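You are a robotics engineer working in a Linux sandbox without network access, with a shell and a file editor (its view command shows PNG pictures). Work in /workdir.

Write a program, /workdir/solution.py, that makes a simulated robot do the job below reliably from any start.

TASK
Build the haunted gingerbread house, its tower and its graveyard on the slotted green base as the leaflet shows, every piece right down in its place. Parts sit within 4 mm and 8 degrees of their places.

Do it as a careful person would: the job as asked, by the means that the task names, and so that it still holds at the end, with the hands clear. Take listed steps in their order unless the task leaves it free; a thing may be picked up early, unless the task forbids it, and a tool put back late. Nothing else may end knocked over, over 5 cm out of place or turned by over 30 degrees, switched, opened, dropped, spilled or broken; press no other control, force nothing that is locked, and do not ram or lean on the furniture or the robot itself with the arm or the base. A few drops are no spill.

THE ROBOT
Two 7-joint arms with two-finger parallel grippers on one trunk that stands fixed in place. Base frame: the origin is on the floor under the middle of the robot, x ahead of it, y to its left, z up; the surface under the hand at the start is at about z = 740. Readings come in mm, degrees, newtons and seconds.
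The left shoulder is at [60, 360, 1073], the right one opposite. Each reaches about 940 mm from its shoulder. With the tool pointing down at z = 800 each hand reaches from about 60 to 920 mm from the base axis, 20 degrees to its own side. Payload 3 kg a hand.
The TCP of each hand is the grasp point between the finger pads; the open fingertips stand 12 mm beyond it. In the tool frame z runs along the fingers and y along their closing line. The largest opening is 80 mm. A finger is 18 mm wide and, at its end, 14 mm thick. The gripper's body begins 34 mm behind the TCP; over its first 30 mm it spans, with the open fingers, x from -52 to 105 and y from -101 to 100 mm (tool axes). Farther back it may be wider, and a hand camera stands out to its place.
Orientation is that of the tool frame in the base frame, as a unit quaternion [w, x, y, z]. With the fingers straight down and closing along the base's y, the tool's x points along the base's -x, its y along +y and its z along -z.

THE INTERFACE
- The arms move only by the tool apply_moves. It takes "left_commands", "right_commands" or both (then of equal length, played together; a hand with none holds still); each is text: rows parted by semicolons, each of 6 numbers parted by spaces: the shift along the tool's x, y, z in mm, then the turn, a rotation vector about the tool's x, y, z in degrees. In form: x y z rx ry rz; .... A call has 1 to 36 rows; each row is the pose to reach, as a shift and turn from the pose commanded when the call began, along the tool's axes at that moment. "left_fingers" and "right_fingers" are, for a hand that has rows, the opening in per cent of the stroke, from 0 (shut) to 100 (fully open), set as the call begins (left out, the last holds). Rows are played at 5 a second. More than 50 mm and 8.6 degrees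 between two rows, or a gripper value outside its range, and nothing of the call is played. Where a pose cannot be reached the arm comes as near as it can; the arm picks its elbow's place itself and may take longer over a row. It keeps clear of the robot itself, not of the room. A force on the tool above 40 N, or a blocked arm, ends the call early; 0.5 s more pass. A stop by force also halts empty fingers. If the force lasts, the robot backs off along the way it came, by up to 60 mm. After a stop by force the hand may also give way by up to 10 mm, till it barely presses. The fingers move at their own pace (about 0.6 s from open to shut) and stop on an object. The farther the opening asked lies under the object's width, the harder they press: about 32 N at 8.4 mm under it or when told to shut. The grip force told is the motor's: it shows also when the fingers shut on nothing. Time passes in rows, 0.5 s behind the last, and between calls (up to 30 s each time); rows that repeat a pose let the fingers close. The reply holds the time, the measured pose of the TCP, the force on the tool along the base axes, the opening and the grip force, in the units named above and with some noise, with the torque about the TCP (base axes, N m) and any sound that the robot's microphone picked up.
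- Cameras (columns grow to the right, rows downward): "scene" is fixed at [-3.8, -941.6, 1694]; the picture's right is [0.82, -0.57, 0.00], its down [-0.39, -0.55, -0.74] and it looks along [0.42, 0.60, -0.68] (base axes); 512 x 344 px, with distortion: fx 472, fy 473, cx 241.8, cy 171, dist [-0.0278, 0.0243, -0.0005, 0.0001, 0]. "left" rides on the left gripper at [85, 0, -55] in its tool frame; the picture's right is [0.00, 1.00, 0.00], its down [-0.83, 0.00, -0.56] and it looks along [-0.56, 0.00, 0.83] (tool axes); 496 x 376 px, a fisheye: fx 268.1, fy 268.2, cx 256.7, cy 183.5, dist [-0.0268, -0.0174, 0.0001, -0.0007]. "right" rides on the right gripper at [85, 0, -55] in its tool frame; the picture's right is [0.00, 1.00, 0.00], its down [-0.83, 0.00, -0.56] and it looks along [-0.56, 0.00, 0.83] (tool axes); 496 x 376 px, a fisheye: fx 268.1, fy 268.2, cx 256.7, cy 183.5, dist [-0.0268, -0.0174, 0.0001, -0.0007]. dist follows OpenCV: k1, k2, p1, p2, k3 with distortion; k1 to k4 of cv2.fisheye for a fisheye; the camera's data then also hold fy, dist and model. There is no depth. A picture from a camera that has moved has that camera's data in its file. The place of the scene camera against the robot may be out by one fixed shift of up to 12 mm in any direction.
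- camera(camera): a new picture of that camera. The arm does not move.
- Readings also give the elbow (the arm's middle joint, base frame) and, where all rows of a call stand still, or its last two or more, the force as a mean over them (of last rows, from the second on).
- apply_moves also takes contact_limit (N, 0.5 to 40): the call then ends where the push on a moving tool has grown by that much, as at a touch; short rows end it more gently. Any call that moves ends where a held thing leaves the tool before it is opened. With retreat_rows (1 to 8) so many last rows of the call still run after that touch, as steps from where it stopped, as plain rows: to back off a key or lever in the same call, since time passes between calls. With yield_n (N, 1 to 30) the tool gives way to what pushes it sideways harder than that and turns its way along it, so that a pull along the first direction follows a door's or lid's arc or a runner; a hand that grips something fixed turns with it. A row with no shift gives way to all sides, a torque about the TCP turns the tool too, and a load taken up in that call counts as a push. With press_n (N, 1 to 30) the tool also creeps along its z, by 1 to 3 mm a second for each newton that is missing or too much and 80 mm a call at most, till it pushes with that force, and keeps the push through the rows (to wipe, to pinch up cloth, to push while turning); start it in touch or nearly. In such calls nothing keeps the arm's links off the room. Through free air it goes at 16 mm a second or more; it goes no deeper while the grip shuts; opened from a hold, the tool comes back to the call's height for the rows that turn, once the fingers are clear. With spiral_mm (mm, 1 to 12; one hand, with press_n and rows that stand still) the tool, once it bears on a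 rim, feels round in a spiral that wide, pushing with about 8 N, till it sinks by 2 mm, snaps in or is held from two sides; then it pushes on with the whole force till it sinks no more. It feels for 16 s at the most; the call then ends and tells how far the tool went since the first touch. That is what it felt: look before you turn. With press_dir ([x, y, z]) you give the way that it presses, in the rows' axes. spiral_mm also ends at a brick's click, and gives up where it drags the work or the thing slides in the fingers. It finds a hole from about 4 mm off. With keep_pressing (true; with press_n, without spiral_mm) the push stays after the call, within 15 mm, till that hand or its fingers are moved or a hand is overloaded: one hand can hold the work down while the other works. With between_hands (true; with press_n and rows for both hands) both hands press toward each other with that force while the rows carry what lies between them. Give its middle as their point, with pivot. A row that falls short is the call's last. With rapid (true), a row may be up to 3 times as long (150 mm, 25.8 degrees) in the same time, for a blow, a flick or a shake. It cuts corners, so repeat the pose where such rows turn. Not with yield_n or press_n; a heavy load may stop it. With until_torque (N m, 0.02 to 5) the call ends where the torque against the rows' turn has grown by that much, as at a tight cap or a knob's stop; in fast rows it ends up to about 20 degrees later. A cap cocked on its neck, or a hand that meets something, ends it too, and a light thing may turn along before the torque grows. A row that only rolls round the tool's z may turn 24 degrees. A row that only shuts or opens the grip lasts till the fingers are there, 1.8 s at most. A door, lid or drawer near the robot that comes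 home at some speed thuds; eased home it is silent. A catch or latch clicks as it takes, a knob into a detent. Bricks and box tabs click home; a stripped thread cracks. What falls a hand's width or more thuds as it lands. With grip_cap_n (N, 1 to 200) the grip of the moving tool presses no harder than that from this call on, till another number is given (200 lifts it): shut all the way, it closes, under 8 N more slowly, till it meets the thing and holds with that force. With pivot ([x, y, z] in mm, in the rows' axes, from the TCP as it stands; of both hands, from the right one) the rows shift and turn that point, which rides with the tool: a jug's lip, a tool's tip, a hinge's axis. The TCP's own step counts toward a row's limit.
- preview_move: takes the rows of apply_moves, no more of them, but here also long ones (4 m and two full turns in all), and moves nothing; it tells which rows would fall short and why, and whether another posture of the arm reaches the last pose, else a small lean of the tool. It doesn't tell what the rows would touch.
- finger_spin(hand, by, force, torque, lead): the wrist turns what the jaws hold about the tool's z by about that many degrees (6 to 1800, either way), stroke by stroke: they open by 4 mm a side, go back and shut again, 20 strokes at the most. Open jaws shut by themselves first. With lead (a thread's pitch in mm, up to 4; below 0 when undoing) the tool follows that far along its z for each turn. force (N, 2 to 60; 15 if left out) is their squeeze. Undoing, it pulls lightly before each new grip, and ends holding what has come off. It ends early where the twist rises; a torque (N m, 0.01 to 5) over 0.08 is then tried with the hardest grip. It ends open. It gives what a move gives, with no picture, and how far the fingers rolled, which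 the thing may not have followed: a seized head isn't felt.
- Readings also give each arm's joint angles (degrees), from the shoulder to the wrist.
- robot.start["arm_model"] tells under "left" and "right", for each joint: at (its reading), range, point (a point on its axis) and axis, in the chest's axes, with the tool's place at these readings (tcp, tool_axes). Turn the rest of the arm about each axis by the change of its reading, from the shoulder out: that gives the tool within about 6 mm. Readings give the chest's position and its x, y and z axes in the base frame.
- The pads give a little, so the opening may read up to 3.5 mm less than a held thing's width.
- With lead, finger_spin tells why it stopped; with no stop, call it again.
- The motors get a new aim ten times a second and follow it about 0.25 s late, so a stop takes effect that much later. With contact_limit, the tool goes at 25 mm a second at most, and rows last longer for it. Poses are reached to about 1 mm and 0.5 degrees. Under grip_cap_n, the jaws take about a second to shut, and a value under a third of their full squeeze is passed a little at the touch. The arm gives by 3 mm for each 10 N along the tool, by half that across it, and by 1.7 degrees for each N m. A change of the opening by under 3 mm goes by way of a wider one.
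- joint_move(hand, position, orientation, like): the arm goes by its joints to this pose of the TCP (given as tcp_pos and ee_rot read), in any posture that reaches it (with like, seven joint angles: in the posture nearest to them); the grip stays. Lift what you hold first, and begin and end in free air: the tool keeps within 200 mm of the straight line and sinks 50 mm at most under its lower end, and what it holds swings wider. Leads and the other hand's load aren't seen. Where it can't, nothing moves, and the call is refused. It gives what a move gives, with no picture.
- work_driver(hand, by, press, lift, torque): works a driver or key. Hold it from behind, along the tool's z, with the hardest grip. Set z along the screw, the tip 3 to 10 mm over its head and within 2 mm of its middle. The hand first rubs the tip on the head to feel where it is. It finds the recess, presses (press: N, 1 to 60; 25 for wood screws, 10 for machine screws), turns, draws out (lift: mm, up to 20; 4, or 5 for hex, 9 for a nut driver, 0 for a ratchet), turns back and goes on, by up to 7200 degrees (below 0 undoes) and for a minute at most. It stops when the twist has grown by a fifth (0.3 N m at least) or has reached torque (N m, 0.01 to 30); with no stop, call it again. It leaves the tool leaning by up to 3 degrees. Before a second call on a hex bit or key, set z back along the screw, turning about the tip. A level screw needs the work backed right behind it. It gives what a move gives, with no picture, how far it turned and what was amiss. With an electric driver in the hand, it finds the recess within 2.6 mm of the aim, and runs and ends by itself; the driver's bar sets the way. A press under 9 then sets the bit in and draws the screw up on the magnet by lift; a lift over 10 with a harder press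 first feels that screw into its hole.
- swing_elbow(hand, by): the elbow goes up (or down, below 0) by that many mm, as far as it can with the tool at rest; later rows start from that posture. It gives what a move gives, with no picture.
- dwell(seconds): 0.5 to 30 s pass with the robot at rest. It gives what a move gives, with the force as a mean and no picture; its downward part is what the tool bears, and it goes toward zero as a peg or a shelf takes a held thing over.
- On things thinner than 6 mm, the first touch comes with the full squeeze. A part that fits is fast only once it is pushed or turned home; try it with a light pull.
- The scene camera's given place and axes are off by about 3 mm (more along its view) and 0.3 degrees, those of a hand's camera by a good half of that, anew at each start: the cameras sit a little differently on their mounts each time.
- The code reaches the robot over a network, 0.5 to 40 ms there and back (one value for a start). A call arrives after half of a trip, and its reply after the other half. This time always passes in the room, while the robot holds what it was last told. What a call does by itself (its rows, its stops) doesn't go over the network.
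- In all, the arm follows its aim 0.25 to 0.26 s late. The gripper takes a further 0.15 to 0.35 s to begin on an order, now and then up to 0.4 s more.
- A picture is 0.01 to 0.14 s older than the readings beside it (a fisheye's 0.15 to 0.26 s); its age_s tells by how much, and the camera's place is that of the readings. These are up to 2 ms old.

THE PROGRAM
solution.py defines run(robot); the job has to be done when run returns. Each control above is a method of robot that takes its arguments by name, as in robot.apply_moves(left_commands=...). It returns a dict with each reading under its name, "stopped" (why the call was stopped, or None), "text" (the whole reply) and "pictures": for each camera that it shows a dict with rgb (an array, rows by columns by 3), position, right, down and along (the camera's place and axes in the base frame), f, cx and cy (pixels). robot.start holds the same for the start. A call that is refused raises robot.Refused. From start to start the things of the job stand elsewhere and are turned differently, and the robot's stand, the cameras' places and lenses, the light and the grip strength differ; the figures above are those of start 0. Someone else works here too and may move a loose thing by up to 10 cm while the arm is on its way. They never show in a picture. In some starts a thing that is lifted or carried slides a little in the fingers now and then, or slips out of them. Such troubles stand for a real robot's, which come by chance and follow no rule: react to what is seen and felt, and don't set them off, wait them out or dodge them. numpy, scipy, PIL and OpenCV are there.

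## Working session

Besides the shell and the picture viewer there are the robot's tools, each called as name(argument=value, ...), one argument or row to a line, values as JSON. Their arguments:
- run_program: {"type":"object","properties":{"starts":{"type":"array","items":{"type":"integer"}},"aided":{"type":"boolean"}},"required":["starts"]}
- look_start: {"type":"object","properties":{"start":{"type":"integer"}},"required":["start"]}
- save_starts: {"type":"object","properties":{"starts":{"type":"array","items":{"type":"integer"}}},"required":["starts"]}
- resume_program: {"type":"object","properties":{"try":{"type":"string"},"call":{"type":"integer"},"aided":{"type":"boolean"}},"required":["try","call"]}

Start 0 reads:
clock: 0.0
left_tcp_pos: [534.3, 150.8, 1021.8]
left_ee_rot: [0.0, 0.0, 1.0, 0.0]
left_contact_force: [-0.2, 0.0, 0.1]
left_torque: [0.02, -0.04, 0.01]
left_finger_gap: 80.0
left_gripper_force: 0.1
left_joint angles: [17.8, -1.7, 6.0, 128.3, 0.2, 53.4, 23.7]
left_elbow: [124.1, 329.1, 1389.7]
right_tcp_pos: [526.9, -255.1, 1082.5]
right_ee_rot: [0.0, 0.0, 1.0, 0.0]
right_contact_force: [0.5, -0.8, 0.1]
right_torque: [0.03, 0.01, 0.0]
right_finger_gap: 79.7
right_gripper_force: 0.2
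right_joint angles: [6.2, -12.4, 6.1, 130.7, 1.5, 61.7, 11.4]
right_elbow: [72.9, -349.6, 1397.6]
chest position: [-0.1, 0.1, 1073.0]
chest axes: [[1.0, 0.0004, 0.0], [-0.0004, 1.0, 0.0], [0.0, 0.0, 1.0]]
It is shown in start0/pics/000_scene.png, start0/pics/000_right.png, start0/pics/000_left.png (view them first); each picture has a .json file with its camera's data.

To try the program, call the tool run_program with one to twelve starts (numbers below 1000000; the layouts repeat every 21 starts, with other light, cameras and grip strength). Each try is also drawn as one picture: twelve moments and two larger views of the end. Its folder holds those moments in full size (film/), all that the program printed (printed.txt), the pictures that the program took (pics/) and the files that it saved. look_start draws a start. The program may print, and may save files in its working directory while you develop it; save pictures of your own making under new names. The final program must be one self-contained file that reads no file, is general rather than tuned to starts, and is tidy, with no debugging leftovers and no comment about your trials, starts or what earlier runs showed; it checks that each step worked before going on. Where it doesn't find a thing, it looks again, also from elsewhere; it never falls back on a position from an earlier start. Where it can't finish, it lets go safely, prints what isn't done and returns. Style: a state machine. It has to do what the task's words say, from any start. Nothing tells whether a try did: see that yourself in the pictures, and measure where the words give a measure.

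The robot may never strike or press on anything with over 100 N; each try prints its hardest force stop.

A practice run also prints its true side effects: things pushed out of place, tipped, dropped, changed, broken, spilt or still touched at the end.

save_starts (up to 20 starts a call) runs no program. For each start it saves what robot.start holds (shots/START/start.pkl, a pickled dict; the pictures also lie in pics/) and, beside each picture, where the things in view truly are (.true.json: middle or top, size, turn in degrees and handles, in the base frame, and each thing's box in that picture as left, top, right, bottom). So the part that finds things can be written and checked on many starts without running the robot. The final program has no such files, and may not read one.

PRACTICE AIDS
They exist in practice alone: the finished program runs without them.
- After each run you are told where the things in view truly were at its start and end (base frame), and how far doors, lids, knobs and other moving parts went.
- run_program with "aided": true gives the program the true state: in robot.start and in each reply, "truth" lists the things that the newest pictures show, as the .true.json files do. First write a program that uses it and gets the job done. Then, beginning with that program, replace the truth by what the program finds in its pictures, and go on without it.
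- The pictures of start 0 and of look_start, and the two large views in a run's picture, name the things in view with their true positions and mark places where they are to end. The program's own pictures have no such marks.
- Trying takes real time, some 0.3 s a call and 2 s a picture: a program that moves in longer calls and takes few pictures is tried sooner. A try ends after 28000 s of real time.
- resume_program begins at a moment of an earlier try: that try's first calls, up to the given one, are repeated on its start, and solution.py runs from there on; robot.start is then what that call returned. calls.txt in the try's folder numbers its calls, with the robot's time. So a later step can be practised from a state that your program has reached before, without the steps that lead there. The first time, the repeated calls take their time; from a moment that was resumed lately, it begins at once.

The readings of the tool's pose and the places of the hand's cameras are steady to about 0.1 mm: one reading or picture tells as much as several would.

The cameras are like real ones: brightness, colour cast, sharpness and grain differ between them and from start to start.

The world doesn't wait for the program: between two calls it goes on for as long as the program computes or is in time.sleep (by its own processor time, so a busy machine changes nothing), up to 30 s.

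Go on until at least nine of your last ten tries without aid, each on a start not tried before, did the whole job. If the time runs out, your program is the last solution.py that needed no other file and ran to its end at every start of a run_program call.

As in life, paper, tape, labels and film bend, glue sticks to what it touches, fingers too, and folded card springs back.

```bash
cd /workdir && ls -laR . | head -50 && cat start0/pics/*.json && nproc && free -g && python3 -c "import cv2, numpy, scipy, sys; print(cv2.__version__, numpy.__version__, scipy.__version__, sys.version)"; pip list 2>/dev/null
```

```text
.:
total 16
drwxr-xr-x  4 agent agent 4096 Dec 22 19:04 .
drwxr-xr-x 22 root  root  4096 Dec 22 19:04 ..
drwxr-xr-x  2 agent agent 4096 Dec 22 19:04 pics
drwxr-xr-x  3 agent agent 4096 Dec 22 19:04 start0

./pics:
total 8
drwxr-xr-x 2 agent agent 4096 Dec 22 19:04 .
drwxr-xr-x 4 agent agent 4096 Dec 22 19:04 ..

./start0:
total 12
drwxr-xr-x 3 agent agent 4096 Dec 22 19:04 .
drwxr-xr-x 4 agent agent 4096 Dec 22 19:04 ..
drwxr-xr-x 2 agent agent 4096 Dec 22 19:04 pics

./start0/pics:
total 780
drwxr-xr-x 2 agent agent   4096 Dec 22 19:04 .
drwxr-xr-x 3 agent agent   4096 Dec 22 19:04 ..
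-rw-r--r-- 1 agent agent    273 Jan  1  1970 000_left.json
-rw-r--r-- 1 agent agent 254709 Jan  1  1970 000_left.png
-rw-r--r-- 1 agent agent    274 Jan  1  1970 000_right.json
-rw-r--r-- 1 agent agent 255552 Jan  1  1970 000_right.png
-rw-r--r-- 1 agent agent    275 Jan  1  1970 000_scene.json
-rw-r--r-- 1 agent agent 259013 Jan  1  1970 000_scene.png
{"position": [448.4, 150.8, 1077.0], "right": [-0.0004, 1.0, -0.0009], "down": [0.8262, 0.0009, 0.5634], "along": [0.5634, -0.0006, -0.8262], "f": 268.1, "cx": 256.7, "cy": 183.5, "fy": 268.2, "dist": [-0.0268, -0.0174, 0.0001, -0.0007], "model": "fisheye", "age_s": 0.185}{"position": [441.8, -255.9, 1137.4], "right": [-0.0006, 1.0, -0.0015], "down": [0.8263, 0.0013, 0.5632], "along": [0.5632, -0.0008, -0.8263], "f": 268.1, "cx": 256.7, "cy": 183.5, "fy": 268.2, "dist": [-0.0268, -0.0174, 0.0001, -0.0007], "model": "fisheye", "age_s": 0.222}{"position": [-3.8, -941.6, 1694.0], "right": [0.8191, -0.5737, 0.0], "down": [-0.3879, -0.5538, -0.7368], "along": [0.4227, 0.6035, -0.6761], "f": 472.0, "cx": 241.8, "cy": 171.0, "fy": 473.0, "dist": [-0.0278, 0.0243, -0.0005, 0.0001, 0], "model": "radial", "age_s": 0.043}2
               total        used        free      shared  buff/cache   available
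Mem:               3           0           3           0           0           3
Swap:              0           0           0
4.12.0 2.3.5 1.16.1 3.13.15 (main, Aug  5 2026, 12:25:43) [GCC 15.3.0]
```

View /workdir/start0/pics/000_scene.png

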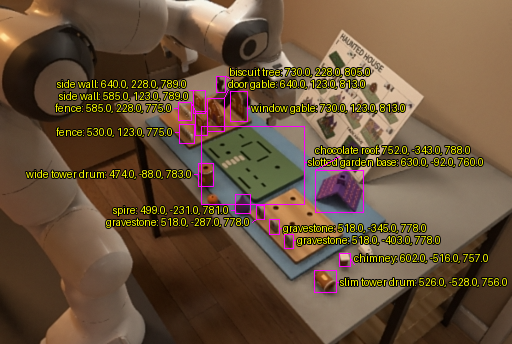

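View /workdir/start0/pics/000_right.png

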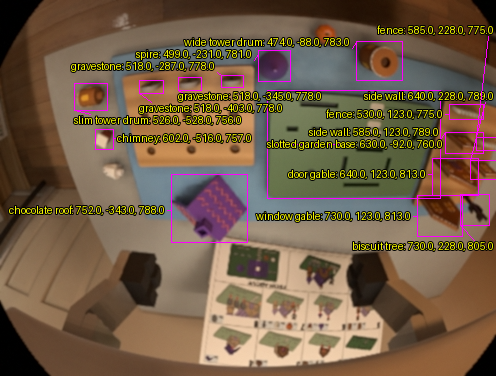

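View /workdir/start0/pics/000_left.png

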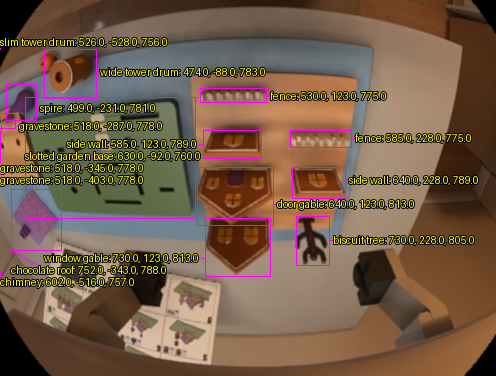

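save_starts(
  starts=[0,1,2,3,4,5,6,7,8,9,10,11,12,13,14,15,16,17,18,19],
)

```text
shots/0: start.pkl, pics/000_scene.true.json, pics/000_right.true.json, pics/000_left.true.json
shots/1: start.pkl, pics/000_scene.true.json, pics/000_right.true.json, pics/000_left.true.json
shots/2: start.pkl, pics/000_scene.true.json, pics/000_right.true.json, pics/000_left.true.json
shots/3: start.pkl, pics/000_scene.true.json, pics/000_right.true.json, pics/000_left.true.json
shots/4: start.pkl, pics/000_scene.true.json, pics/000_right.true.json, pics/000_left.true.json
shots/5: start.pkl, pics/000_scene.true.json, pics/000_right.true.json, pics/000_left.true.json
shots/6: start.pkl, pics/000_scene.true.json, pics/000_right.true.json, pics/000_left.true.json
shots/7: start.pkl, pics/000_scene.true.json, pics/000_right.true.json, pics/000_left.true.json
shots/8: start.pkl, pics/000_scene.true.json, pics/000_right.true.json, pics/000_left.true.json
shots/9: start.pkl, pics/000_scene.true.json, pics/000_right.true.json, pics/000_left.true.json
shots/10: start.pkl, pics/000_scene.true.json, pics/000_right.true.json, pics/000_left.true.json
shots/11: start.pkl, pics/000_scene.true.json, pics/000_right.true.json, pics/000_left.true.json
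shots/12: start.pkl, pics/000_scene.true.json, pics/000_right.true.json, pics/000_left.true.json
shots/13: start.pkl, pics/000_scene.true.json, pics/000_right.true.json, pics/000_left.true.json
shots/14: start.pkl, pics/000_scene.true.json, pics/000_right.true.json, pics/000_left.true.json
shots/15: start.pkl, pics/000_scene.true.json, pics/000_right.true.json, pics/000_left.true.json
shots/16: start.pkl, pics/000_scene.true.json, pics/000_right.true.json, pics/000_left.true.json
shots/17: start.pkl, pics/000_scene.true.json, pics/000_right.true.json, pics/000_left.true.json
shots/18: start.pkl, pics/000_scene.true.json, pics/000_right.true.json, pics/000_left.true.json
shots/19: start.pkl, pics/000_scene.true.json, pics/000_right.true.json, pics/000_left.true.json
```

look_start(
  start=1,
)

```text
clock: 0.0
left_tcp_pos: [537.3, 363.0, 1015.0]
left_ee_rot: [0.0, 0.0, 1.0, 0.0]
left_contact_force: [0.5, 0.6, 0.3]
left_torque: [-0.01, -0.01, -0.01]
left_finger_gap: 79.9
left_gripper_force: 0.0
left_joint angles: [-0.5, -8.0, 0.2, 136.6, 0.0, 51.4, -0.4]
left_elbow: [97.9, 357.4, 1398.0]
right_tcp_pos: [657.4, -178.3, 1006.8]
right_ee_rot: [0.0, 0.0, 1.0, 0.0]
right_contact_force: [-0.4, -0.3, 1.2]
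right_torque: [0.02, -0.01, -0.03]
right_finger_gap: 80.0
right_gripper_force: 0.0
right_joint angles: [12.0, 16.5, 5.4, 106.3, -1.8, 57.2, 18.1]
right_elbow: [223.6, -319.1, 1354.0]
chest position: [-0.1, 0.0, 1073.0]
chest axes: [[1.0, 0.0, 0.0], [0.0, 1.0, 0.0], [0.0, 0.0, 1.0]]
pictures: runs/002_start1/pics/000_scene.png, runs/002_start1/pics/000_right.png, runs/002_start1/pics/000_left.png
```

```bash
cd /workdir && ls -R shots/0 runs | head -30; cat shots/0/pics/000_scene.true.json; echo; python3 -c "
import pickle
d=pickle.load(open('shots/0/start.pkl','rb'))
for k,v in d.items():
    if k=='pictures':
        for c,p in v.items(): print(c,{kk:(vv if kk!='rgb' else vv.shape) for kk,vv in p.items()})
    else: print(k,repr(v))
"
```

```text
runs:
002_start1

runs/002_start1:
pics

runs/002_start1/pics:
000_left.json
000_left.png
000_right.json
000_right.png
000_scene.json
000_scene.png

shots/0:
pics
start.pkl

shots/0/pics:
000_left.json
000_left.png
000_left.true.json
000_right.json
000_right.png
000_right.true.json
000_scene.json
000_scene.png
000_scene.true.json
{"time_s": 0.0, "things": [{"name": "slotted garden base", "centre": [630.0, -92.0, 760.0], "size": [284.0, 184.0, 17.0], "yaw": -90.0, "tilt": 0, "foot_top_z": [752.0, 769.0], "box": [201, 126, 304, 204]}, {"name": "door gable", "centre": [640.0, 123.0, 813.0], "size": [90.0, 7.0, 114.0], "yaw": -90.0, "tilt": 0, "foot_top_z": [755.0, 870.0], "box": [207, 98, 224, 131]}, {"name": "window gable", "centre": [730.0, 123.0, 813.0], "size": [90.0, 7.0, 114.0], "yaw": -90.0, "tilt": 0, "foot_top_z": [755.0, 870.0], "box": [230, 91, 247, 121]}, {"name": "side wall", "centre": [585.0, 123.0, 789.0], "size": [61.0, 7.0, 68.0], "yaw": -90.0, "tilt": 0, "foot_top_z": [755.0, 823.0], "box": [195, 111, 207, 135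]}, {"name": "side wall", "centre": [640.0, 228.0, 789.0], "size": [61.0, 7.0, 68.0], "yaw": -90.0, "tilt": 0, "foot_top_z": [755.0, 823.0], "box": [193, 90, 205, 113]}, {"name": "biscuit tree", "centre": [730.0, 228.0, 805.0], "size": [46.0, 7.0, 99.0], "yaw": -90.0, "tilt": 0, "foot_top_z": [755.0, 854.0], "box": [216, 76, 225, 92]}, {"name": "fence", "centre": [530.0, 123.0, 775.0], "size": [73.0, 7.0, 38.0], "yaw": -90.0, "tilt": 0, "foot_top_z": [755.0, 794.0], "box": [179, 124, 194, 143]}, {"name": "fence", "centre": [585.0, 228.0, 775.0], "size": [73.0, 7.0, 38.0], "yaw": -90.0, "tilt": 0, "foot_top_z": [755.0, 794.0], "box": [178, 102, 191, 120]}, {"name": "gravestone", "centre": [518.0, -287.0, 778.0], "size": [26.0, 7.0, 44.0], "yaw": -90.0, "tilt": 0, "foot_top_z": [755.0, 800.0], "box": [256, 205, 264, 219]}, {"name": "gravestone", "centre": [518.0, -345.0, 778.0], "size": [26.0, 7.0, 44.0], "yaw": -90.0, "tilt": 0, "foot_top_z": [755.0, 800.0], "box": [269, 219, 279, 234]}, {"name": "gravestone", "centre": [518.0, -403.0, 778.0], "size": [26.0, 7.0, 44.0], "yaw": -90.0, "tilt": 0, "foot_top_z": [755.0, 800.0], "box": [284, 234, 293, 248]}, {"name": "chocolate roof", "centre": [752.0, -343.0, 788.0], "size": [116.0, 92.0, 73.0], "yaw": -58.0, "tilt": 0, "foot_top_z": [752.0, 825.0], "box": [315, 170, 363, 212]}, {"name": "chimney", "centre": [602.0, -516.0, 757.0], "size": [22.0, 22.0, 34.0], "yaw": -123.0, "tilt": 0, "foot_top_z": [740.0, 774.0], "box": [339, 253, 350, 266]}, {"name": "wide tower drum", "centre": [474.0, -88.0, 783.0], "size": [40.0, 40.0, 62.0], "yaw": -145.0, "tilt": 0, "foot_top_z": [752.0, 813.0], "box": [198, 163, 213, 186]}, {"name": "slim tower drum", "centre": [526.0, -528.0, 756.0], "size": [32.0, 32.0, 50.0], "yaw": -1.0, "tilt": 90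, "foot_top_z": [737.0, 775.0], "box": [314, 270, 336, 292]}, {"name": "spire", "centre": [499.0, -231.0, 781.0], "size": [42.0, 42.0, 58.0], "yaw": 82.0, "tilt": 0, "foot_top_z": [752.0, 809.0], "box": [235, 194, 250, 213]}]}
stopped None
text 'clock: 0.0\nleft_tcp_pos: [534.3, 150.8, 1021.8]\nleft_ee_rot: [0.0, 0.0, 1.0, 0.0]\nleft_contact_force: [-0.2, 0.0, 0.1]\nleft_torque: [0.02, -0.04, 0.01]\nleft_finger_gap: 80.0\nleft_gripper_force: 0.1\nleft_joint angles: [17.8, -1.7, 6.0, 128.3, 0.2, 53.4, 23.7]\nleft_elbow: [124.1, 329.1, 1389.7]\nright_tcp_pos: [526.9, -255.1, 1082.5]\nright_ee_rot: [0.0, 0.0, 1.0, 0.0]\nright_contact_force: [0.5, -0.8, 0.1]\nright_torque: [0.03, 0.01, 0.0]\nright_finger_gap: 79.7\nright_gripper_force: 0.2\nright_joint angles: [6.2, -12.4, 6.1, 130.7, 1.5, 61.7, 11.4]\nright_elbow: [72.9, -349.6, 1397.6]\nchest position: [-0.1, 0.1, 1073.0]\nchest axes: [[1.0, 0.0004, 0.0], [-0.0004, 1.0, 0.0], [0.0, 0.0, 1.0]]'
clock 0.0
left_tcp_pos [534.3, 150.8, 1021.8]
left_ee_rot [0.0, 0.0, 1.0, 0.0]
left_contact_force [-0.2, 0.0, 0.1]
left_torque [0.02, -0.04, 0.01]
left_finger_gap 80.0
left_gripper_force 0.1
left_joint angles [17.8, -1.7, 6.0, 128.3, 0.2, 53.4, 23.7]
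left_elbow [124.1, 329.1, 1389.7]
right_tcp_pos [526.9, -255.1, 1082.5]
right_ee_rot [0.0, 0.0, 1.0, 0.0]
right_contact_force [0.5, -0.8, 0.1]
right_torque [0.03, 0.01, 0.0]
right_finger_gap 79.7
right_gripper_force 0.2
right_joint angles [6.2, -12.4, 6.1, 130.7, 1.5, 61.7, 11.4]
right_elbow [72.9, -349.6, 1397.6]
chest position [-0.1, 0.1, 1073.0]
chest axes [[1.0, 0.0004, 0.0], [-0.0004, 1.0, 0.0], [0.0, 0.0, 1.0]]
scene {'position': array([  -3.8, -941.6, 1694. ]), 'right': array([ 0.8191, -0.5737,  0.    ]), 'down': array([-0.3879, -0.5538, -0.7368]), 'along': array([ 0.4227,  0.6035, -0.6761]), 'f': 472.0, 'cx': 241.8, 'cy': 171.0, 'fy': 473.0, 'dist': array([-0.0278,  0.0243, -0.0005,  0.0001,  0.    ]), 'model': 'radial', 'age_s': 0.043, 'rgb': (344, 512, 3)}
right {'position': array([ 441.8, -255.9, 1137.4]), 'right': array([-6.0e-04,  1.0e+00, -1.5e-03]), 'down': array([0.8263, 0.0013, 0.5632]), 'along': array([ 5.632e-01, -8.000e-04, -8.263e-01]), 'f': 268.1, 'cx': 256.7, 'cy': 183.5, 'fy': 268.2, 'dist': array([-0.0268, -0.0174,  0.0001, -0.0007]), 'model': 'fisheye', 'age_s': 0.222, 'rgb': (376, 496, 3)}
left {'position': array([ 448.4,  150.8, 1077. ]), 'right': array([-4.e-04,  1.e+00, -9.e-04]), 'down': array([0.8262, 0.0009, 0.5634]), 'along': array([ 5.634e-01, -6.000e-04, -8.262e-01]), 'f': 268.1, 'cx': 256.7, 'cy': 183.5, 'fy': 268.2, 'dist': array([-0.0268, -0.0174,  0.0001, -0.0007]), 'model': 'fisheye', 'age_s': 0.185, 'rgb': (376, 496, 3)}
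arm_model {'left': {'at': [17.76, -1.71, 6.03, 128.29, 0.22, 53.42, 23.69], 'range': [[-164.0, 164.0], [-99.0, 99.0], [-164.0, 164.0], [6.0, 174.0], [-164.0, 164.0], [-33.0, 179.0], [-209.0, 119.0]], 'point': [[60.0, 360.0, 0.0], [60.0, 360.0, 0.0], [51.0, 362.9, 315.9], [126.5, 329.6, 318.3], [453.8, 185.8, 155.7], [453.8, 185.8, 155.7], [534.4, 150.5, 48.7]], 'axis': [[0.0, 0.0, -1.0], [0.3051, 0.9523, 0.0], [0.0285, -0.0091, -0.9996], [0.4035, 0.915, 0.0031], [-0.7354, 0.3222, 0.5961], [0.4014, 0.9159, 0.0], [0.0, -0.0001, 1.0]], 'slides': [False, False, False, False, False, False, False], 'tcp': [534.4, 150.5, -51.3], 'tool_axes': [[-1.0, -0.0004, 0.0], [-0.0004, 1.0, 0.0001], [0.0, 0.0001, -1.0]]}, 'right': {'at': [6.22, -12.41, 6.1, 130.68, 1.48, 61.68, 11.45], 'range': [[-164.0, 164.0], [-99.0, 99.0], [-164.0, 164.0], [6.0, 174.0], [-164.0, 164.0], [-33.0, 179.0], [-209.0, 119.0]], 'point': [[60.0, -360.0, 0.0], [60.0, -360.0, 0.0], [-7.5, -367.4, 308.6], [71.2, -350.0, 326.2], [440.4, -272.9, 216.6], [440.4, -272.9, 216.6], [526.6, -255.4, 109.6]], 'axis': [[0.0, 0.0, 1.0], [-0.1083, 0.9941, 0.0], [-0.2136, -0.0233, 0.9766], [-0.2108, 0.9773, -0.0228], [0.8627, 0.175, -0.4746], [-0.1988, 0.98, 0.0], [-0.0001, -0.0001, -1.0]], 'slides': [False, False, False, False, False, False, False], 'tcp': [526.6, -255.4, 9.6], 'tool_axes': [[-1.0, -0.0003, 0.0001], [-0.0003, 1.0, -0.0001], [-0.0001, -0.0001, -1.0]]}}
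```

View /workdir/runs/002_start1/pics/000_scene.png

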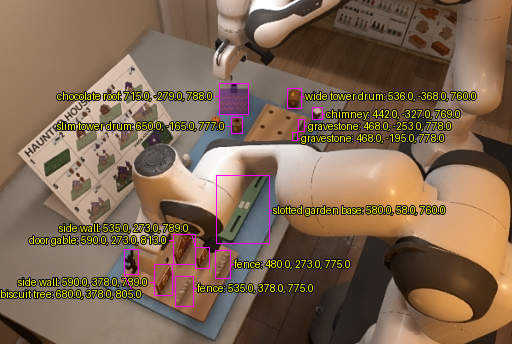

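```bash
cd /workdir && mkdir -p dev && cat > dev/lay.py <<'E'
import json,glob,sys,pickle
def things(s):
    out={}
    for c in ['scene','left','right']:
        for t in json.load(open(f'/workdir/shots/{s}/pics/000_{c}.true.json'))['things']:
            out[(t['name'],tuple(t['centre']))]=t
    return list(out.values())
if __name__=='__main__':
  for s in map(int,sys.argv[1:]):
    d=pickle.load(open(f'/workdir/shots/{s}/start.pkl','rb'))
    print('== start',s,d['left_tcp_pos'],d['right_tcp_pos'],d['chest position'],d['pictures']['scene']['position'])
    for t in sorted(things(s),key=lambda t:t['name']):
        print('  ',t['name'],t['centre'],t['size'],t['yaw'],t['tilt'],t['foot_top_z'],{k:v for k,v in t.items() if k not in('name','centre','size','yaw','tilt','foot_top_z','box')} or '')
E
python3 dev/lay.py 0 1 2 3 4 5 6 7 8 9
python3 - <<'E'
import cv2,numpy as np
for c in ['scene','left','right']:
  for k in range(2):
    ims=[cv2.imread(f'/workdir/shots/{s}/pics/000_{c}.png') for s in range(k*10,k*10+10)]
    ims+= [np.zeros_like(ims[0])]*2
    print([i.shape for i in ims])
    cv2.imwrite(f'/workdir/dev/sheet_{c}{k}.png',np.vstack([np.hstack(ims[i*3:i*3+3]) for i in range(4)]))
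E
```

```text
== start 0 [534.3, 150.8, 1021.8] [526.9, -255.1, 1082.5] [-0.1, 0.1, 1073.0] [  -3.8 -941.6 1694. ]
   biscuit tree [730.0, 228.0, 805.0] [46.0, 7.0, 99.0] -90.0 0 [755.0, 854.0] 
   chimney [602.0, -516.0, 757.0] [22.0, 22.0, 34.0] -123.0 0 [740.0, 774.0] 
   chocolate roof [752.0, -343.0, 788.0] [116.0, 92.0, 73.0] -58.0 0 [752.0, 825.0] 
   door gable [640.0, 123.0, 813.0] [90.0, 7.0, 114.0] -90.0 0 [755.0, 870.0] 
   fence [530.0, 123.0, 775.0] [73.0, 7.0, 38.0] -90.0 0 [755.0, 794.0] 
   fence [585.0, 228.0, 775.0] [73.0, 7.0, 38.0] -90.0 0 [755.0, 794.0] 
   gravestone [518.0, -287.0, 778.0] [26.0, 7.0, 44.0] -90.0 0 [755.0, 800.0] 
   gravestone [518.0, -345.0, 778.0] [26.0, 7.0, 44.0] -90.0 0 [755.0, 800.0] 
   gravestone [518.0, -403.0, 778.0] [26.0, 7.0, 44.0] -90.0 0 [755.0, 800.0] 
   side wall [585.0, 123.0, 789.0] [61.0, 7.0, 68.0] -90.0 0 [755.0, 823.0] 
   side wall [640.0, 228.0, 789.0] [61.0, 7.0, 68.0] -90.0 0 [755.0, 823.0] 
   slim tower drum [526.0, -528.0, 756.0] [32.0, 32.0, 50.0] -1.0 90 [737.0, 775.0] 
   slotted garden base [630.0, -92.0, 760.0] [284.0, 184.0, 17.0] -90.0 0 [752.0, 769.0] 
   spire [499.0, -231.0, 781.0] [42.0, 42.0, 58.0] 82.0 0 [752.0, 809.0] 
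   wide tower drum [474.0, -88.0, 783.0] [40.0, 40.0, 62.0] -145.0 0 [752.0, 813.0] 
   window gable [730.0, 123.0, 813.0] [90.0, 7.0, 114.0] -90.0 0 [755.0, 870.0] 
== start 1 [537.3, 363.0, 1015.0] [657.4, -178.3, 1006.8] [-0.1, 0.0, 1073.0] [ 218.6  711.6 1902.8]
   biscuit tree [680.0, 378.0, 805.0] [46.0, 7.0, 99.0] -90.0 0 [755.0, 854.0] 
   chimney [442.0, -327.0, 769.0] [22.0, 22.0, 34.0] -36.0 0 [752.0, 786.0] 
   chocolate roof [715.0, -279.0, 788.0] [116.0, 92.0, 73.0] 114.0 0 [752.0, 825.0] 
   door gable [590.0, 273.0, 813.0] [90.0, 7.0, 114.0] -90.0 0 [755.0, 870.0] 
   fence [480.0, 273.0, 775.0] [73.0, 7.0, 38.0] -90.0 0 [755.0, 794.0] 
   fence [535.0, 378.0, 775.0] [73.0, 7.0, 38.0] -90.0 0 [755.0, 794.0] 
   gravestone [468.0, -137.0, 778.0] [26.0, 7.0, 44.0] -90.0 0 [755.0, 800.0] 
   gravestone [468.0, -195.0, 778.0] [26.0, 7.0, 44.0] -90.0 0 [755.0, 800.0] 
   gravestone [468.0, -253.0, 778.0] [26.0, 7.0, 44.0] -90.0 0 [755.0, 800.0] 
   side wall [535.0, 273.0, 789.0] [61.0, 7.0, 68.0] -90.0 0 [755.0, 823.0] 
   side wall [590.0, 378.0, 789.0] [61.0, 7.0, 68.0] -90.0 0 [755.0, 823.0] 
   slim tower drum [650.0, -165.0, 777.0] [32.0, 32.0, 50.0] 95.0 0 [752.0, 801.0] 
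   slotted garden base [580.0, 58.0, 760.0] [284.0, 184.0, 17.0] -90.0 0 [752.0, 769.0] 
   spire [418.0, -132.0, 781.0] [42.0, 42.0, 58.0] 53.0 0 [752.0, 809.0] 
   wide tower drum [536.0, -368.0, 760.0] [40.0, 40.0, 62.0] -167.0 90 [736.0, 785.0] 
   window gable [680.0, 273.0, 813.0] [90.0, 7.0, 114.0] -90.0 0 [755.0, 870.0] 
== start 2 [574.9, 220.3, 1021.7] [610.1, -328.2, 1086.5] [-0.0, -0.1, 1073.2] [ 144.4  868.9 1634.2]
   biscuit tree [730.0, 278.0, 805.0] [46.0, 7.0, 99.0] -90.0 0 [755.0, 854.0] 
   chimney [779.0, -211.0, 769.0] [22.0, 22.0, 34.0] -140.0 0 [752.0, 786.0] 
   chocolate roof [790.0, -348.0, 788.0] [116.0, 92.0, 73.0] -97.0 0 [752.0, 825.0] 
   door gable [640.0, 173.0, 813.0] [90.0, 7.0, 114.0] -90.0 0 [755.0, 870.0] 
   fence [530.0, 173.0, 775.0] [73.0, 7.0, 38.0] -90.0 0 [755.0, 794.0] 
   fence [585.0, 278.0, 775.0] [73.0, 7.0, 38.0] -90.0 0 [755.0, 794.0] 
   gravestone [518.0, -237.0, 778.0] [26.0, 7.0, 44.0] -90.0 0 [755.0, 800.0] 
   gravestone [518.0, -295.0, 778.0] [26.0, 7.0, 44.0] -90.0 0 [755.0, 800.0] 
   gravestone [518.0, -353.0, 778.0] [26.0, 7.0, 44.0] -90.0 0 [755.0, 800.0] 
   side wall [585.0, 173.0, 789.0] [61.0, 7.0, 68.0] -90.0 0 [755.0, 823.0] 
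   side wall [640.0, 278.0, 789.0] [61.0, 7.0, 68.0] -90.0 0 [755.0, 823.0] 
   slim tower drum [720.0, -497.0, 756.0] [32.0, 32.0, 50.0] -165.0 90 [735.0, 777.0] 
   slotted garden base [630.0, -42.0, 760.0] [284.0, 184.0, 17.0] -90.0 0 [752.0, 769.0] 
   spire [767.0, -115.0, 781.0] [42.0, 42.0, 58.0] 62.0 0 [752.0, 809.0] 
   wide tower drum [479.0, -64.0, 783.0] [40.0, 40.0, 62.0] 141.0 0 [752.0, 813.0] 
   window gable [730.0, 173.0, 813.0] [90.0, 7.0, 114.0] -90.0 0 [755.0, 870.0] 
== start 3 [544.1, 170.5, 1071.3] [536.3, -349.9, 1069.6] [-0.0, 0.0, 1073.0] [ 531.6 -718.2 1609.4]
   biscuit tree [880.0, 228.0, 805.0] [46.0, 7.0, 99.0] -90.0 0 [755.0, 854.0] 
   chimney [769.0, -210.0, 769.0] [22.0, 22.0, 34.0] -126.0 0 [752.0, 786.0] 
   chocolate roof [816.0, -518.0, 783.0] [116.0, 92.0, 73.0] 97.0 6 [740.0, 825.0] 
   door gable [790.0, 123.0, 813.0] [90.0, 7.0, 114.0] -90.0 0 [755.0, 870.0] 
   fence [680.0, 123.0, 775.0] [73.0, 7.0, 38.0] -90.0 0 [755.0, 794.0] 
   fence [735.0, 228.0, 775.0] [73.0, 7.0, 38.0] -90.0 0 [755.0, 794.0] 
   gravestone [668.0, -287.0, 778.0] [26.0, 7.0, 44.0] -90.0 0 [755.0, 800.0] 
   gravestone [668.0, -345.0, 778.0] [26.0, 7.0, 44.0] -90.0 0 [755.0, 800.0] 
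   gravestone [668.0, -403.0, 778.0] [26.0, 7.0, 44.0] -90.0 0 [755.0, 800.0] 
   side wall [735.0, 123.0, 789.0] [61.0, 7.0, 68.0] -90.0 0 [755.0, 823.0] 
   side wall [790.0, 228.0, 789.0] [61.0, 7.0, 68.0] -90.0 0 [755.0, 823.0] 
   slim tower drum [715.0, -522.0, 756.0] [32.0, 32.0, 50.0] -180.0 90 [733.0, 778.0] 
   slotted garden base [800.0, -47.0, 760.0] [284.0, 184.0, 17.0] 3.0 0 [752.0, 769.0] 
   spire [854.0, -247.0, 781.0] [42.0, 42.0, 58.0] 153.0 0 [752.0, 809.0] 
   wide tower drum [940.0, -236.0, 783.0] [40.0, 40.0, 62.0] 133.0 0 [752.0, 813.0] 
   window gable [880.0, 123.0, 813.0] [90.0, 7.0, 114.0] -90.0 0 [755.0, 870.0] 
== start 4 [476.8, 247.1, 1053.3] [497.5, -249.5, 997.1] [-0.1, 0.1, 1073.0] [ 678.9  566.5 1590.6]
   biscuit tree [830.0, 278.0, 805.0] [46.0, 7.0, 99.0] -90.0 0 [755.0, 854.0] 
   chimney [692.0, -428.0, 769.0] [22.0, 22.0, 34.0] -127.0 0 [752.0, 786.0] 
   chocolate roof [899.0, -339.0, 783.0] [116.0, 92.0, 73.0] 28.0 6 [740.0, 825.0] 
   door gable [740.0, 173.0, 813.0] [90.0, 7.0, 114.0] -90.0 0 [755.0, 870.0] 
   fence [630.0, 173.0, 775.0] [73.0, 7.0, 38.0] -90.0 0 [755.0, 794.0] 
   fence [685.0, 278.0, 775.0] [73.0, 7.0, 38.0] -90.0 0 [755.0, 794.0] 
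   gravestone [618.0, -237.0, 778.0] [26.0, 7.0, 44.0] -90.0 0 [755.0, 800.0] 
   gravestone [618.0, -295.0, 778.0] [26.0, 7.0, 44.0] -90.0 0 [755.0, 800.0] 
   gravestone [618.0, -353.0, 778.0] [26.0, 7.0, 44.0] -90.0 0 [755.0, 800.0] 
   side wall [685.0, 173.0, 789.0] [61.0, 7.0, 68.0] -90.0 0 [755.0, 823.0] 
   side wall [740.0, 278.0, 789.0] [61.0, 7.0, 68.0] -90.0 0 [755.0, 823.0] 
   slim tower drum [570.0, -324.0, 777.0] [32.0, 32.0, 50.0] -92.0 0 [752.0, 801.0] 
   slotted garden base [730.0, -42.0, 760.0] [284.0, 184.0, 17.0] -90.0 0 [752.0, 769.0] 
   spire [884.0, -98.0, 781.0] [42.0, 42.0, 58.0] -25.0 0 [752.0, 809.0] 
   wide tower drum [583.0, -161.0, 783.0] [40.0, 40.0, 62.0] 174.0 0 [752.0, 813.0] 
   window gable [830.0, 173.0, 813.0] [90.0, 7.0, 114.0] -90.0 0 [755.0, 870.0] 
== start 5 [545.1, 344.8, 1092.4] [604.5, -114.3, 1004.6] [-0.1, 0.0, 1073.0] [ 376.6 -192.9 1781.7]
   biscuit tree [730.0, 378.0, 805.0] [46.0, 7.0, 99.0] -90.0 0 [755.0, 854.0] 
   chimney [513.0, -354.0, 757.0] [22.0, 22.0, 34.0] -50.0 0 [740.0, 774.0] 
   chocolate roof [757.0, -186.0, 783.0] [116.0, 92.0, 73.0] 180.0 6 [740.0, 825.0] 
   door gable [640.0, 273.0, 813.0] [90.0, 7.0, 114.0] -90.0 0 [755.0, 870.0] 
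   fence [530.0, 273.0, 775.0] [73.0, 7.0, 38.0] -90.0 0 [755.0, 794.0] 
   fence [585.0, 378.0, 775.0] [73.0, 7.0, 38.0] -90.0 0 [755.0, 794.0] 
   gravestone [518.0, -137.0, 778.0] [26.0, 7.0, 44.0] -90.0 0 [755.0, 800.0] 
   gravestone [518.0, -195.0, 778.0] [26.0, 7.0, 44.0] -90.0 0 [755.0, 800.0] 
   gravestone [518.0, -253.0, 778.0] [26.0, 7.0, 44.0] -90.0 0 [755.0, 800.0] 
   side wall [585.0, 273.0, 789.0] [61.0, 7.0, 68.0] -90.0 0 [755.0, 823.0] 
   side wall [640.0, 378.0, 789.0] [61.0, 7.0, 68.0] -90.0 0 [755.0, 823.0] 
   slim tower drum [763.0, 34.0, 777.0] [32.0, 32.0, 50.0] 13.0 0 [752.0, 801.0] 
   slotted garden base [630.0, 58.0, 760.0] [284.0, 184.0, 17.0] -90.0 0 [752.0, 769.0] 
   spire [692.0, -357.0, 767.0] [42.0, 42.0, 58.0] -51.0 31 [727.0, 807.0] 
   wide tower drum [496.0, 41.0, 783.0] [40.0, 40.0, 62.0] -131.0 0 [752.0, 813.0] 
   window gable [730.0, 273.0, 813.0] [90.0, 7.0, 114.0] -90.0 0 [755.0, 870.0] 
== start 6 [488.6, 336.6, 1049.2] [502.9, -103.1, 994.5] [-0.2, 0.1, 1072.9] [ 113.8 -511.6 1985.7]
   biscuit tree [730.0, 428.0, 805.0] [46.0, 7.0, 99.0] -90.0 0 [755.0, 854.0] 
   chimney [769.0, -46.0, 769.0] [22.0, 22.0, 34.0] -113.0 0 [752.0, 786.0] 
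   chocolate roof [805.0, -215.0, 787.0] [116.0, 92.0, 73.0] -118.0 10 [740.0, 835.0] 
   door gable [640.0, 323.0, 813.0] [90.0, 7.0, 114.0] -90.0 0 [755.0, 870.0] 
   fence [530.0, 323.0, 775.0] [73.0, 7.0, 38.0] -90.0 0 [755.0, 794.0] 
   fence [585.0, 428.0, 775.0] [73.0, 7.0, 38.0] -90.0 0 [755.0, 794.0] 
   gravestone [518.0, -87.0, 778.0] [26.0, 7.0, 44.0] -90.0 0 [755.0, 800.0] 
   gravestone [518.0, -145.0, 778.0] [26.0, 7.0, 44.0] -90.0 0 [755.0, 800.0] 
   gravestone [518.0, -203.0, 778.0] [26.0, 7.0, 44.0] -90.0 0 [755.0, 800.0] 
   side wall [585.0, 323.0, 789.0] [61.0, 7.0, 68.0] -90.0 0 [755.0, 823.0] 
   side wall [640.0, 428.0, 789.0] [61.0, 7.0, 68.0] -90.0 0 [755.0, 823.0] 
   slim tower drum [764.0, 12.0, 777.0] [32.0, 32.0, 50.0] -56.0 0 [752.0, 801.0] 
   slotted garden base [630.0, 108.0, 760.0] [284.0, 184.0, 17.0] -90.0 0 [752.0, 769.0] 
   spire [692.0, -144.0, 779.0] [42.0, 42.0, 58.0] 136.0 31 [739.0, 819.0] 
   wide tower drum [497.0, -12.0, 783.0] [40.0, 40.0, 62.0] 30.0 0 [752.0, 813.0] 
   window gable [730.0, 323.0, 813.0] [90.0, 7.0, 114.0] -90.0 0 [755.0, 870.0] 
== start 7 [486.9, 306.5, 1069.7] [650.7, -203.7, 1003.9] [0.2, -0.0, 1072.9] [ 405.8  262.3 1810.7]
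   biscuit tree [730.0, 378.0, 805.0] [46.0, 7.0, 99.0] -90.0 0 [755.0, 854.0] 
   chimney [473.0, -89.0, 769.0] [22.0, 22.0, 34.0] 151.0 0 [752.0, 786.0] 
   chocolate roof [786.0, -127.0, 788.0] [116.0, 92.0, 73.0] -95.0 0 [752.0, 825.0] 
   door gable [640.0, 273.0, 813.0] [90.0, 7.0, 114.0] -90.0 0 [755.0, 870.0] 
   fence [530.0, 273.0, 775.0] [73.0, 7.0, 38.0] -90.0 0 [755.0, 794.0] 
   fence [585.0, 378.0, 775.0] [73.0, 7.0, 38.0] -90.0 0 [755.0, 794.0] 
   gravestone [518.0, -137.0, 778.0] [26.0, 7.0, 44.0] -90.0 0 [755.0, 800.0] 
   gravestone [518.0, -195.0, 778.0] [26.0, 7.0, 44.0] -90.0 0 [755.0, 800.0] 
   gravestone [518.0, -253.0, 778.0] [26.0, 7.0, 44.0] -90.0 0 [755.0, 800.0] 
   side wall [585.0, 273.0, 789.0] [61.0, 7.0, 68.0] -90.0 0 [755.0, 823.0] 
   side wall [640.0, 378.0, 789.0] [61.0, 7.0, 68.0] -90.0 0 [755.0, 823.0] 
   slim tower drum [696.0, -273.0, 777.0] [32.0, 32.0, 50.0] -176.0 0 [752.0, 801.0] 
   slotted garden base [630.0, 58.0, 760.0] [284.0, 184.0, 17.0] -90.0 0 [752.0, 769.0] 
   spire [790.0, -278.0, 781.0] [42.0, 42.0, 58.0] 33.0 0 [752.0, 809.0] 
   wide tower drum [499.0, -331.0, 783.0] [40.0, 40.0, 62.0] -47.0 0 [752.0, 814.0] 
   window gable [730.0, 273.0, 813.0] [90.0, 7.0, 114.0] -90.0 0 [755.0, 870.0] 
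== start 8 [579.9, 227.0, 1096.3] [583.6, -257.2, 1040.6] [0.1, -0.0, 1072.8] [ 474.4  660.8 1465.4]
   biscuit tree [780.0, 328.0, 805.0] [46.0, 7.0, 99.0] -90.0 0 [755.0, 854.0] 
   chimney [532.0, -203.0, 769.0] [22.0, 22.0, 34.0] 175.0 0 [752.0, 786.0] 
   chocolate roof [820.0, -289.0, 783.0] [116.0, 92.0, 73.0] 8.0 6 [740.0, 825.0] 
   door gable [690.0, 223.0, 813.0] [90.0, 7.0, 114.0] -90.0 0 [755.0, 870.0] 
   fence [580.0, 223.0, 775.0] [73.0, 7.0, 38.0] -90.0 0 [755.0, 794.0] 
   fence [635.0, 328.0, 775.0] [73.0, 7.0, 38.0] -90.0 0 [755.0, 794.0] 
   gravestone [568.0, -187.0, 778.0] [26.0, 7.0, 44.0] -90.0 0 [755.0, 800.0] 
   gravestone [568.0, -245.0, 778.0] [26.0, 7.0, 44.0] -90.0 0 [755.0, 800.0] 
   gravestone [568.0, -303.0, 778.0] [26.0, 7.0, 44.0] -90.0 0 [755.0, 800.0] 
   side wall [635.0, 223.0, 789.0] [61.0, 7.0, 68.0] -90.0 0 [755.0, 823.0] 
   side wall [690.0, 328.0, 789.0] [61.0, 7.0, 68.0] -90.0 0 [755.0, 823.0] 
   slim tower drum [828.0, -44.0, 777.0] [32.0, 32.0, 50.0] -88.0 0 [752.0, 801.0] 
   slotted garden base [680.0, 8.0, 760.0] [284.0, 184.0, 17.0] -90.0 0 [752.0, 769.0] 
   spire [735.0, -195.0, 781.0] [42.0, 42.0, 58.0] 9.0 0 [752.0, 809.0] 
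   wide tower drum [654.0, -404.0, 771.0] [40.0, 40.0, 62.0] -165.0 0 [740.0, 801.0] 
   window gable [780.0, 223.0, 813.0] [90.0, 7.0, 114.0] -90.0 0 [755.0, 870.0] 
== start 9 [558.4, 203.4, 1042.8] [655.7, -219.2, 1078.4] [-0.0, -0.1, 1073.1] [ 528.6 1383.6 1720.6]
   biscuit tree [830.0, 278.0, 805.0] [46.0, 7.0, 99.0] -90.0 0 [755.0, 854.0] 
   chimney [735.0, -468.0, 757.0] [22.0, 22.0, 34.0] 44.0 0 [740.0, 774.0] 
   chocolate roof [847.0, -301.0, 788.0] [116.0, 92.0, 73.0] -96.0 0 [752.0, 825.0] 
   door gable [740.0, 173.0, 813.0] [90.0, 7.0, 114.0] -90.0 0 [755.0, 870.0] 
   fence [630.0, 173.0, 775.0] [73.0, 7.0, 38.0] -90.0 0 [755.0, 794.0] 
   fence [685.0, 278.0, 775.0] [73.0, 7.0, 38.0] -90.0 0 [755.0, 794.0] 
   gravestone [618.0, -237.0, 778.0] [26.0, 7.0, 44.0] -90.0 0 [755.0, 800.0] 
   gravestone [618.0, -295.0, 778.0] [26.0, 7.0, 44.0] -90.0 0 [755.0, 800.0] 
   gravestone [618.0, -353.0, 778.0] [26.0, 7.0, 44.0] -90.0 0 [755.0, 800.0] 
   side wall [685.0, 173.0, 789.0] [61.0, 7.0, 68.0] -90.0 0 [755.0, 823.0] 
   side wall [740.0, 278.0, 789.0] [61.0, 7.0, 68.0] -90.0 0 [755.0, 823.0] 
   slim tower drum [601.0, -95.0, 777.0] [32.0, 32.0, 50.0] -79.0 0 [752.0, 801.0] 
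   slotted garden base [730.0, -42.0, 760.0] [284.0, 184.0, 17.0] -90.0 0 [752.0, 769.0] 
   spire [571.0, -269.0, 781.0] [42.0, 42.0, 58.0] -78.0 0 [752.0, 809.0] 
   wide tower drum [863.0, 50.0, 783.0] [40.0, 40.0, 62.0] 33.0 0 [752.0, 813.0] 
   window gable [830.0, 173.0, 813.0] [90.0, 7.0, 114.0] -90.0 0 [755.0, 870.0] 
[(344, 512, 3), (344, 512, 3), (344, 512, 3), (344, 512, 3), (344, 512, 3), (344, 512, 3), (344, 512, 3), (344, 512, 3), (344, 512, 3), (344, 512, 3), (344, 512, 3), (344, 512, 3)]
[(344, 512, 3), (344, 512, 3), (344, 512, 3), (344, 512, 3), (344, 512, 3), (344, 512, 3), (344, 512, 3), (344, 512, 3), (344, 512, 3), (344, 512, 3), (344, 512, 3), (344, 512, 3)]
[(376, 496, 3), (376, 496, 3), (376, 496, 3), (376, 496, 3), (376, 496, 3), (376, 496, 3), (376, 496, 3), (376, 496, 3), (376, 496, 3), (376, 496, 3), (376, 496, 3), (376, 496, 3)]
[(376, 496, 3), (376, 496, 3), (376, 496, 3), (376, 496, 3), (376, 496, 3), (376, 496, 3), (376, 496, 3), (376, 496, 3), (376, 496, 3), (376, 496, 3), (376, 496, 3), (376, 496, 3)]
[(376, 496, 3), (376, 496, 3), (376, 496, 3), (376, 496, 3), (376, 496, 3), (376, 496, 3), (376, 496, 3), (376, 496, 3), (376, 496, 3), (376, 496, 3), (376, 496, 3), (376, 496, 3)]
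[(376, 496, 3), (376, 496, 3), (376, 496, 3), (376, 496, 3), (376, 496, 3), (376, 496, 3), (376, 496, 3), (376, 496, 3), (376, 496, 3), (376, 496, 3), (376, 496, 3), (376, 496, 3)]
```

save_starts(
  starts=[20,21,22,23,24,25,26,27,28,29,30,31,32,33,34,35,36,37,38,39],
)

```text
shots/20: start.pkl, pics/000_scene.true.json, pics/000_right.true.json, pics/000_left.true.json
shots/21: start.pkl, pics/000_scene.true.json, pics/000_right.true.json, pics/000_left.true.json
shots/22: start.pkl, pics/000_scene.true.json, pics/000_right.true.json, pics/000_left.true.json
shots/23: start.pkl, pics/000_scene.true.json, pics/000_right.true.json, pics/000_left.true.json
shots/24: start.pkl, pics/000_scene.true.json, pics/000_right.true.json, pics/000_left.true.json
shots/25: start.pkl, pics/000_scene.true.json, pics/000_right.true.json, pics/000_left.true.json
shots/26: start.pkl, pics/000_scene.true.json, pics/000_right.true.json, pics/000_left.true.json
shots/27: start.pkl, pics/000_scene.true.json, pics/000_right.true.json, pics/000_left.true.json
shots/28: start.pkl, pics/000_scene.true.json, pics/000_right.true.json, pics/000_left.true.json
shots/29: start.pkl, pics/000_scene.true.json, pics/000_right.true.json, pics/000_left.true.json
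shots/30: start.pkl, pics/000_scene.true.json, pics/000_right.true.json, pics/000_left.true.json
shots/31: start.pkl, pics/000_scene.true.json, pics/000_right.true.json, pics/000_left.true.json
shots/32: start.pkl, pics/000_scene.true.json, pics/000_right.true.json, pics/000_left.true.json
shots/33: start.pkl, pics/000_scene.true.json, pics/000_right.true.json, pics/000_left.true.json
shots/34: start.pkl, pics/000_scene.true.json, pics/000_right.true.json, pics/000_left.true.json
shots/35: start.pkl, pics/000_scene.true.json, pics/000_right.true.json, pics/000_left.true.json
shots/36: start.pkl, pics/000_scene.true.json, pics/000_right.true.json, pics/000_left.true.json
shots/37: start.pkl, pics/000_scene.true.json, pics/000_right.true.json, pics/000_left.true.json
shots/38: start.pkl, pics/000_scene.true.json, pics/000_right.true.json, pics/000_left.true.json
shots/39: start.pkl, pics/000_scene.true.json, pics/000_right.true.json, pics/000_left.true.json
```

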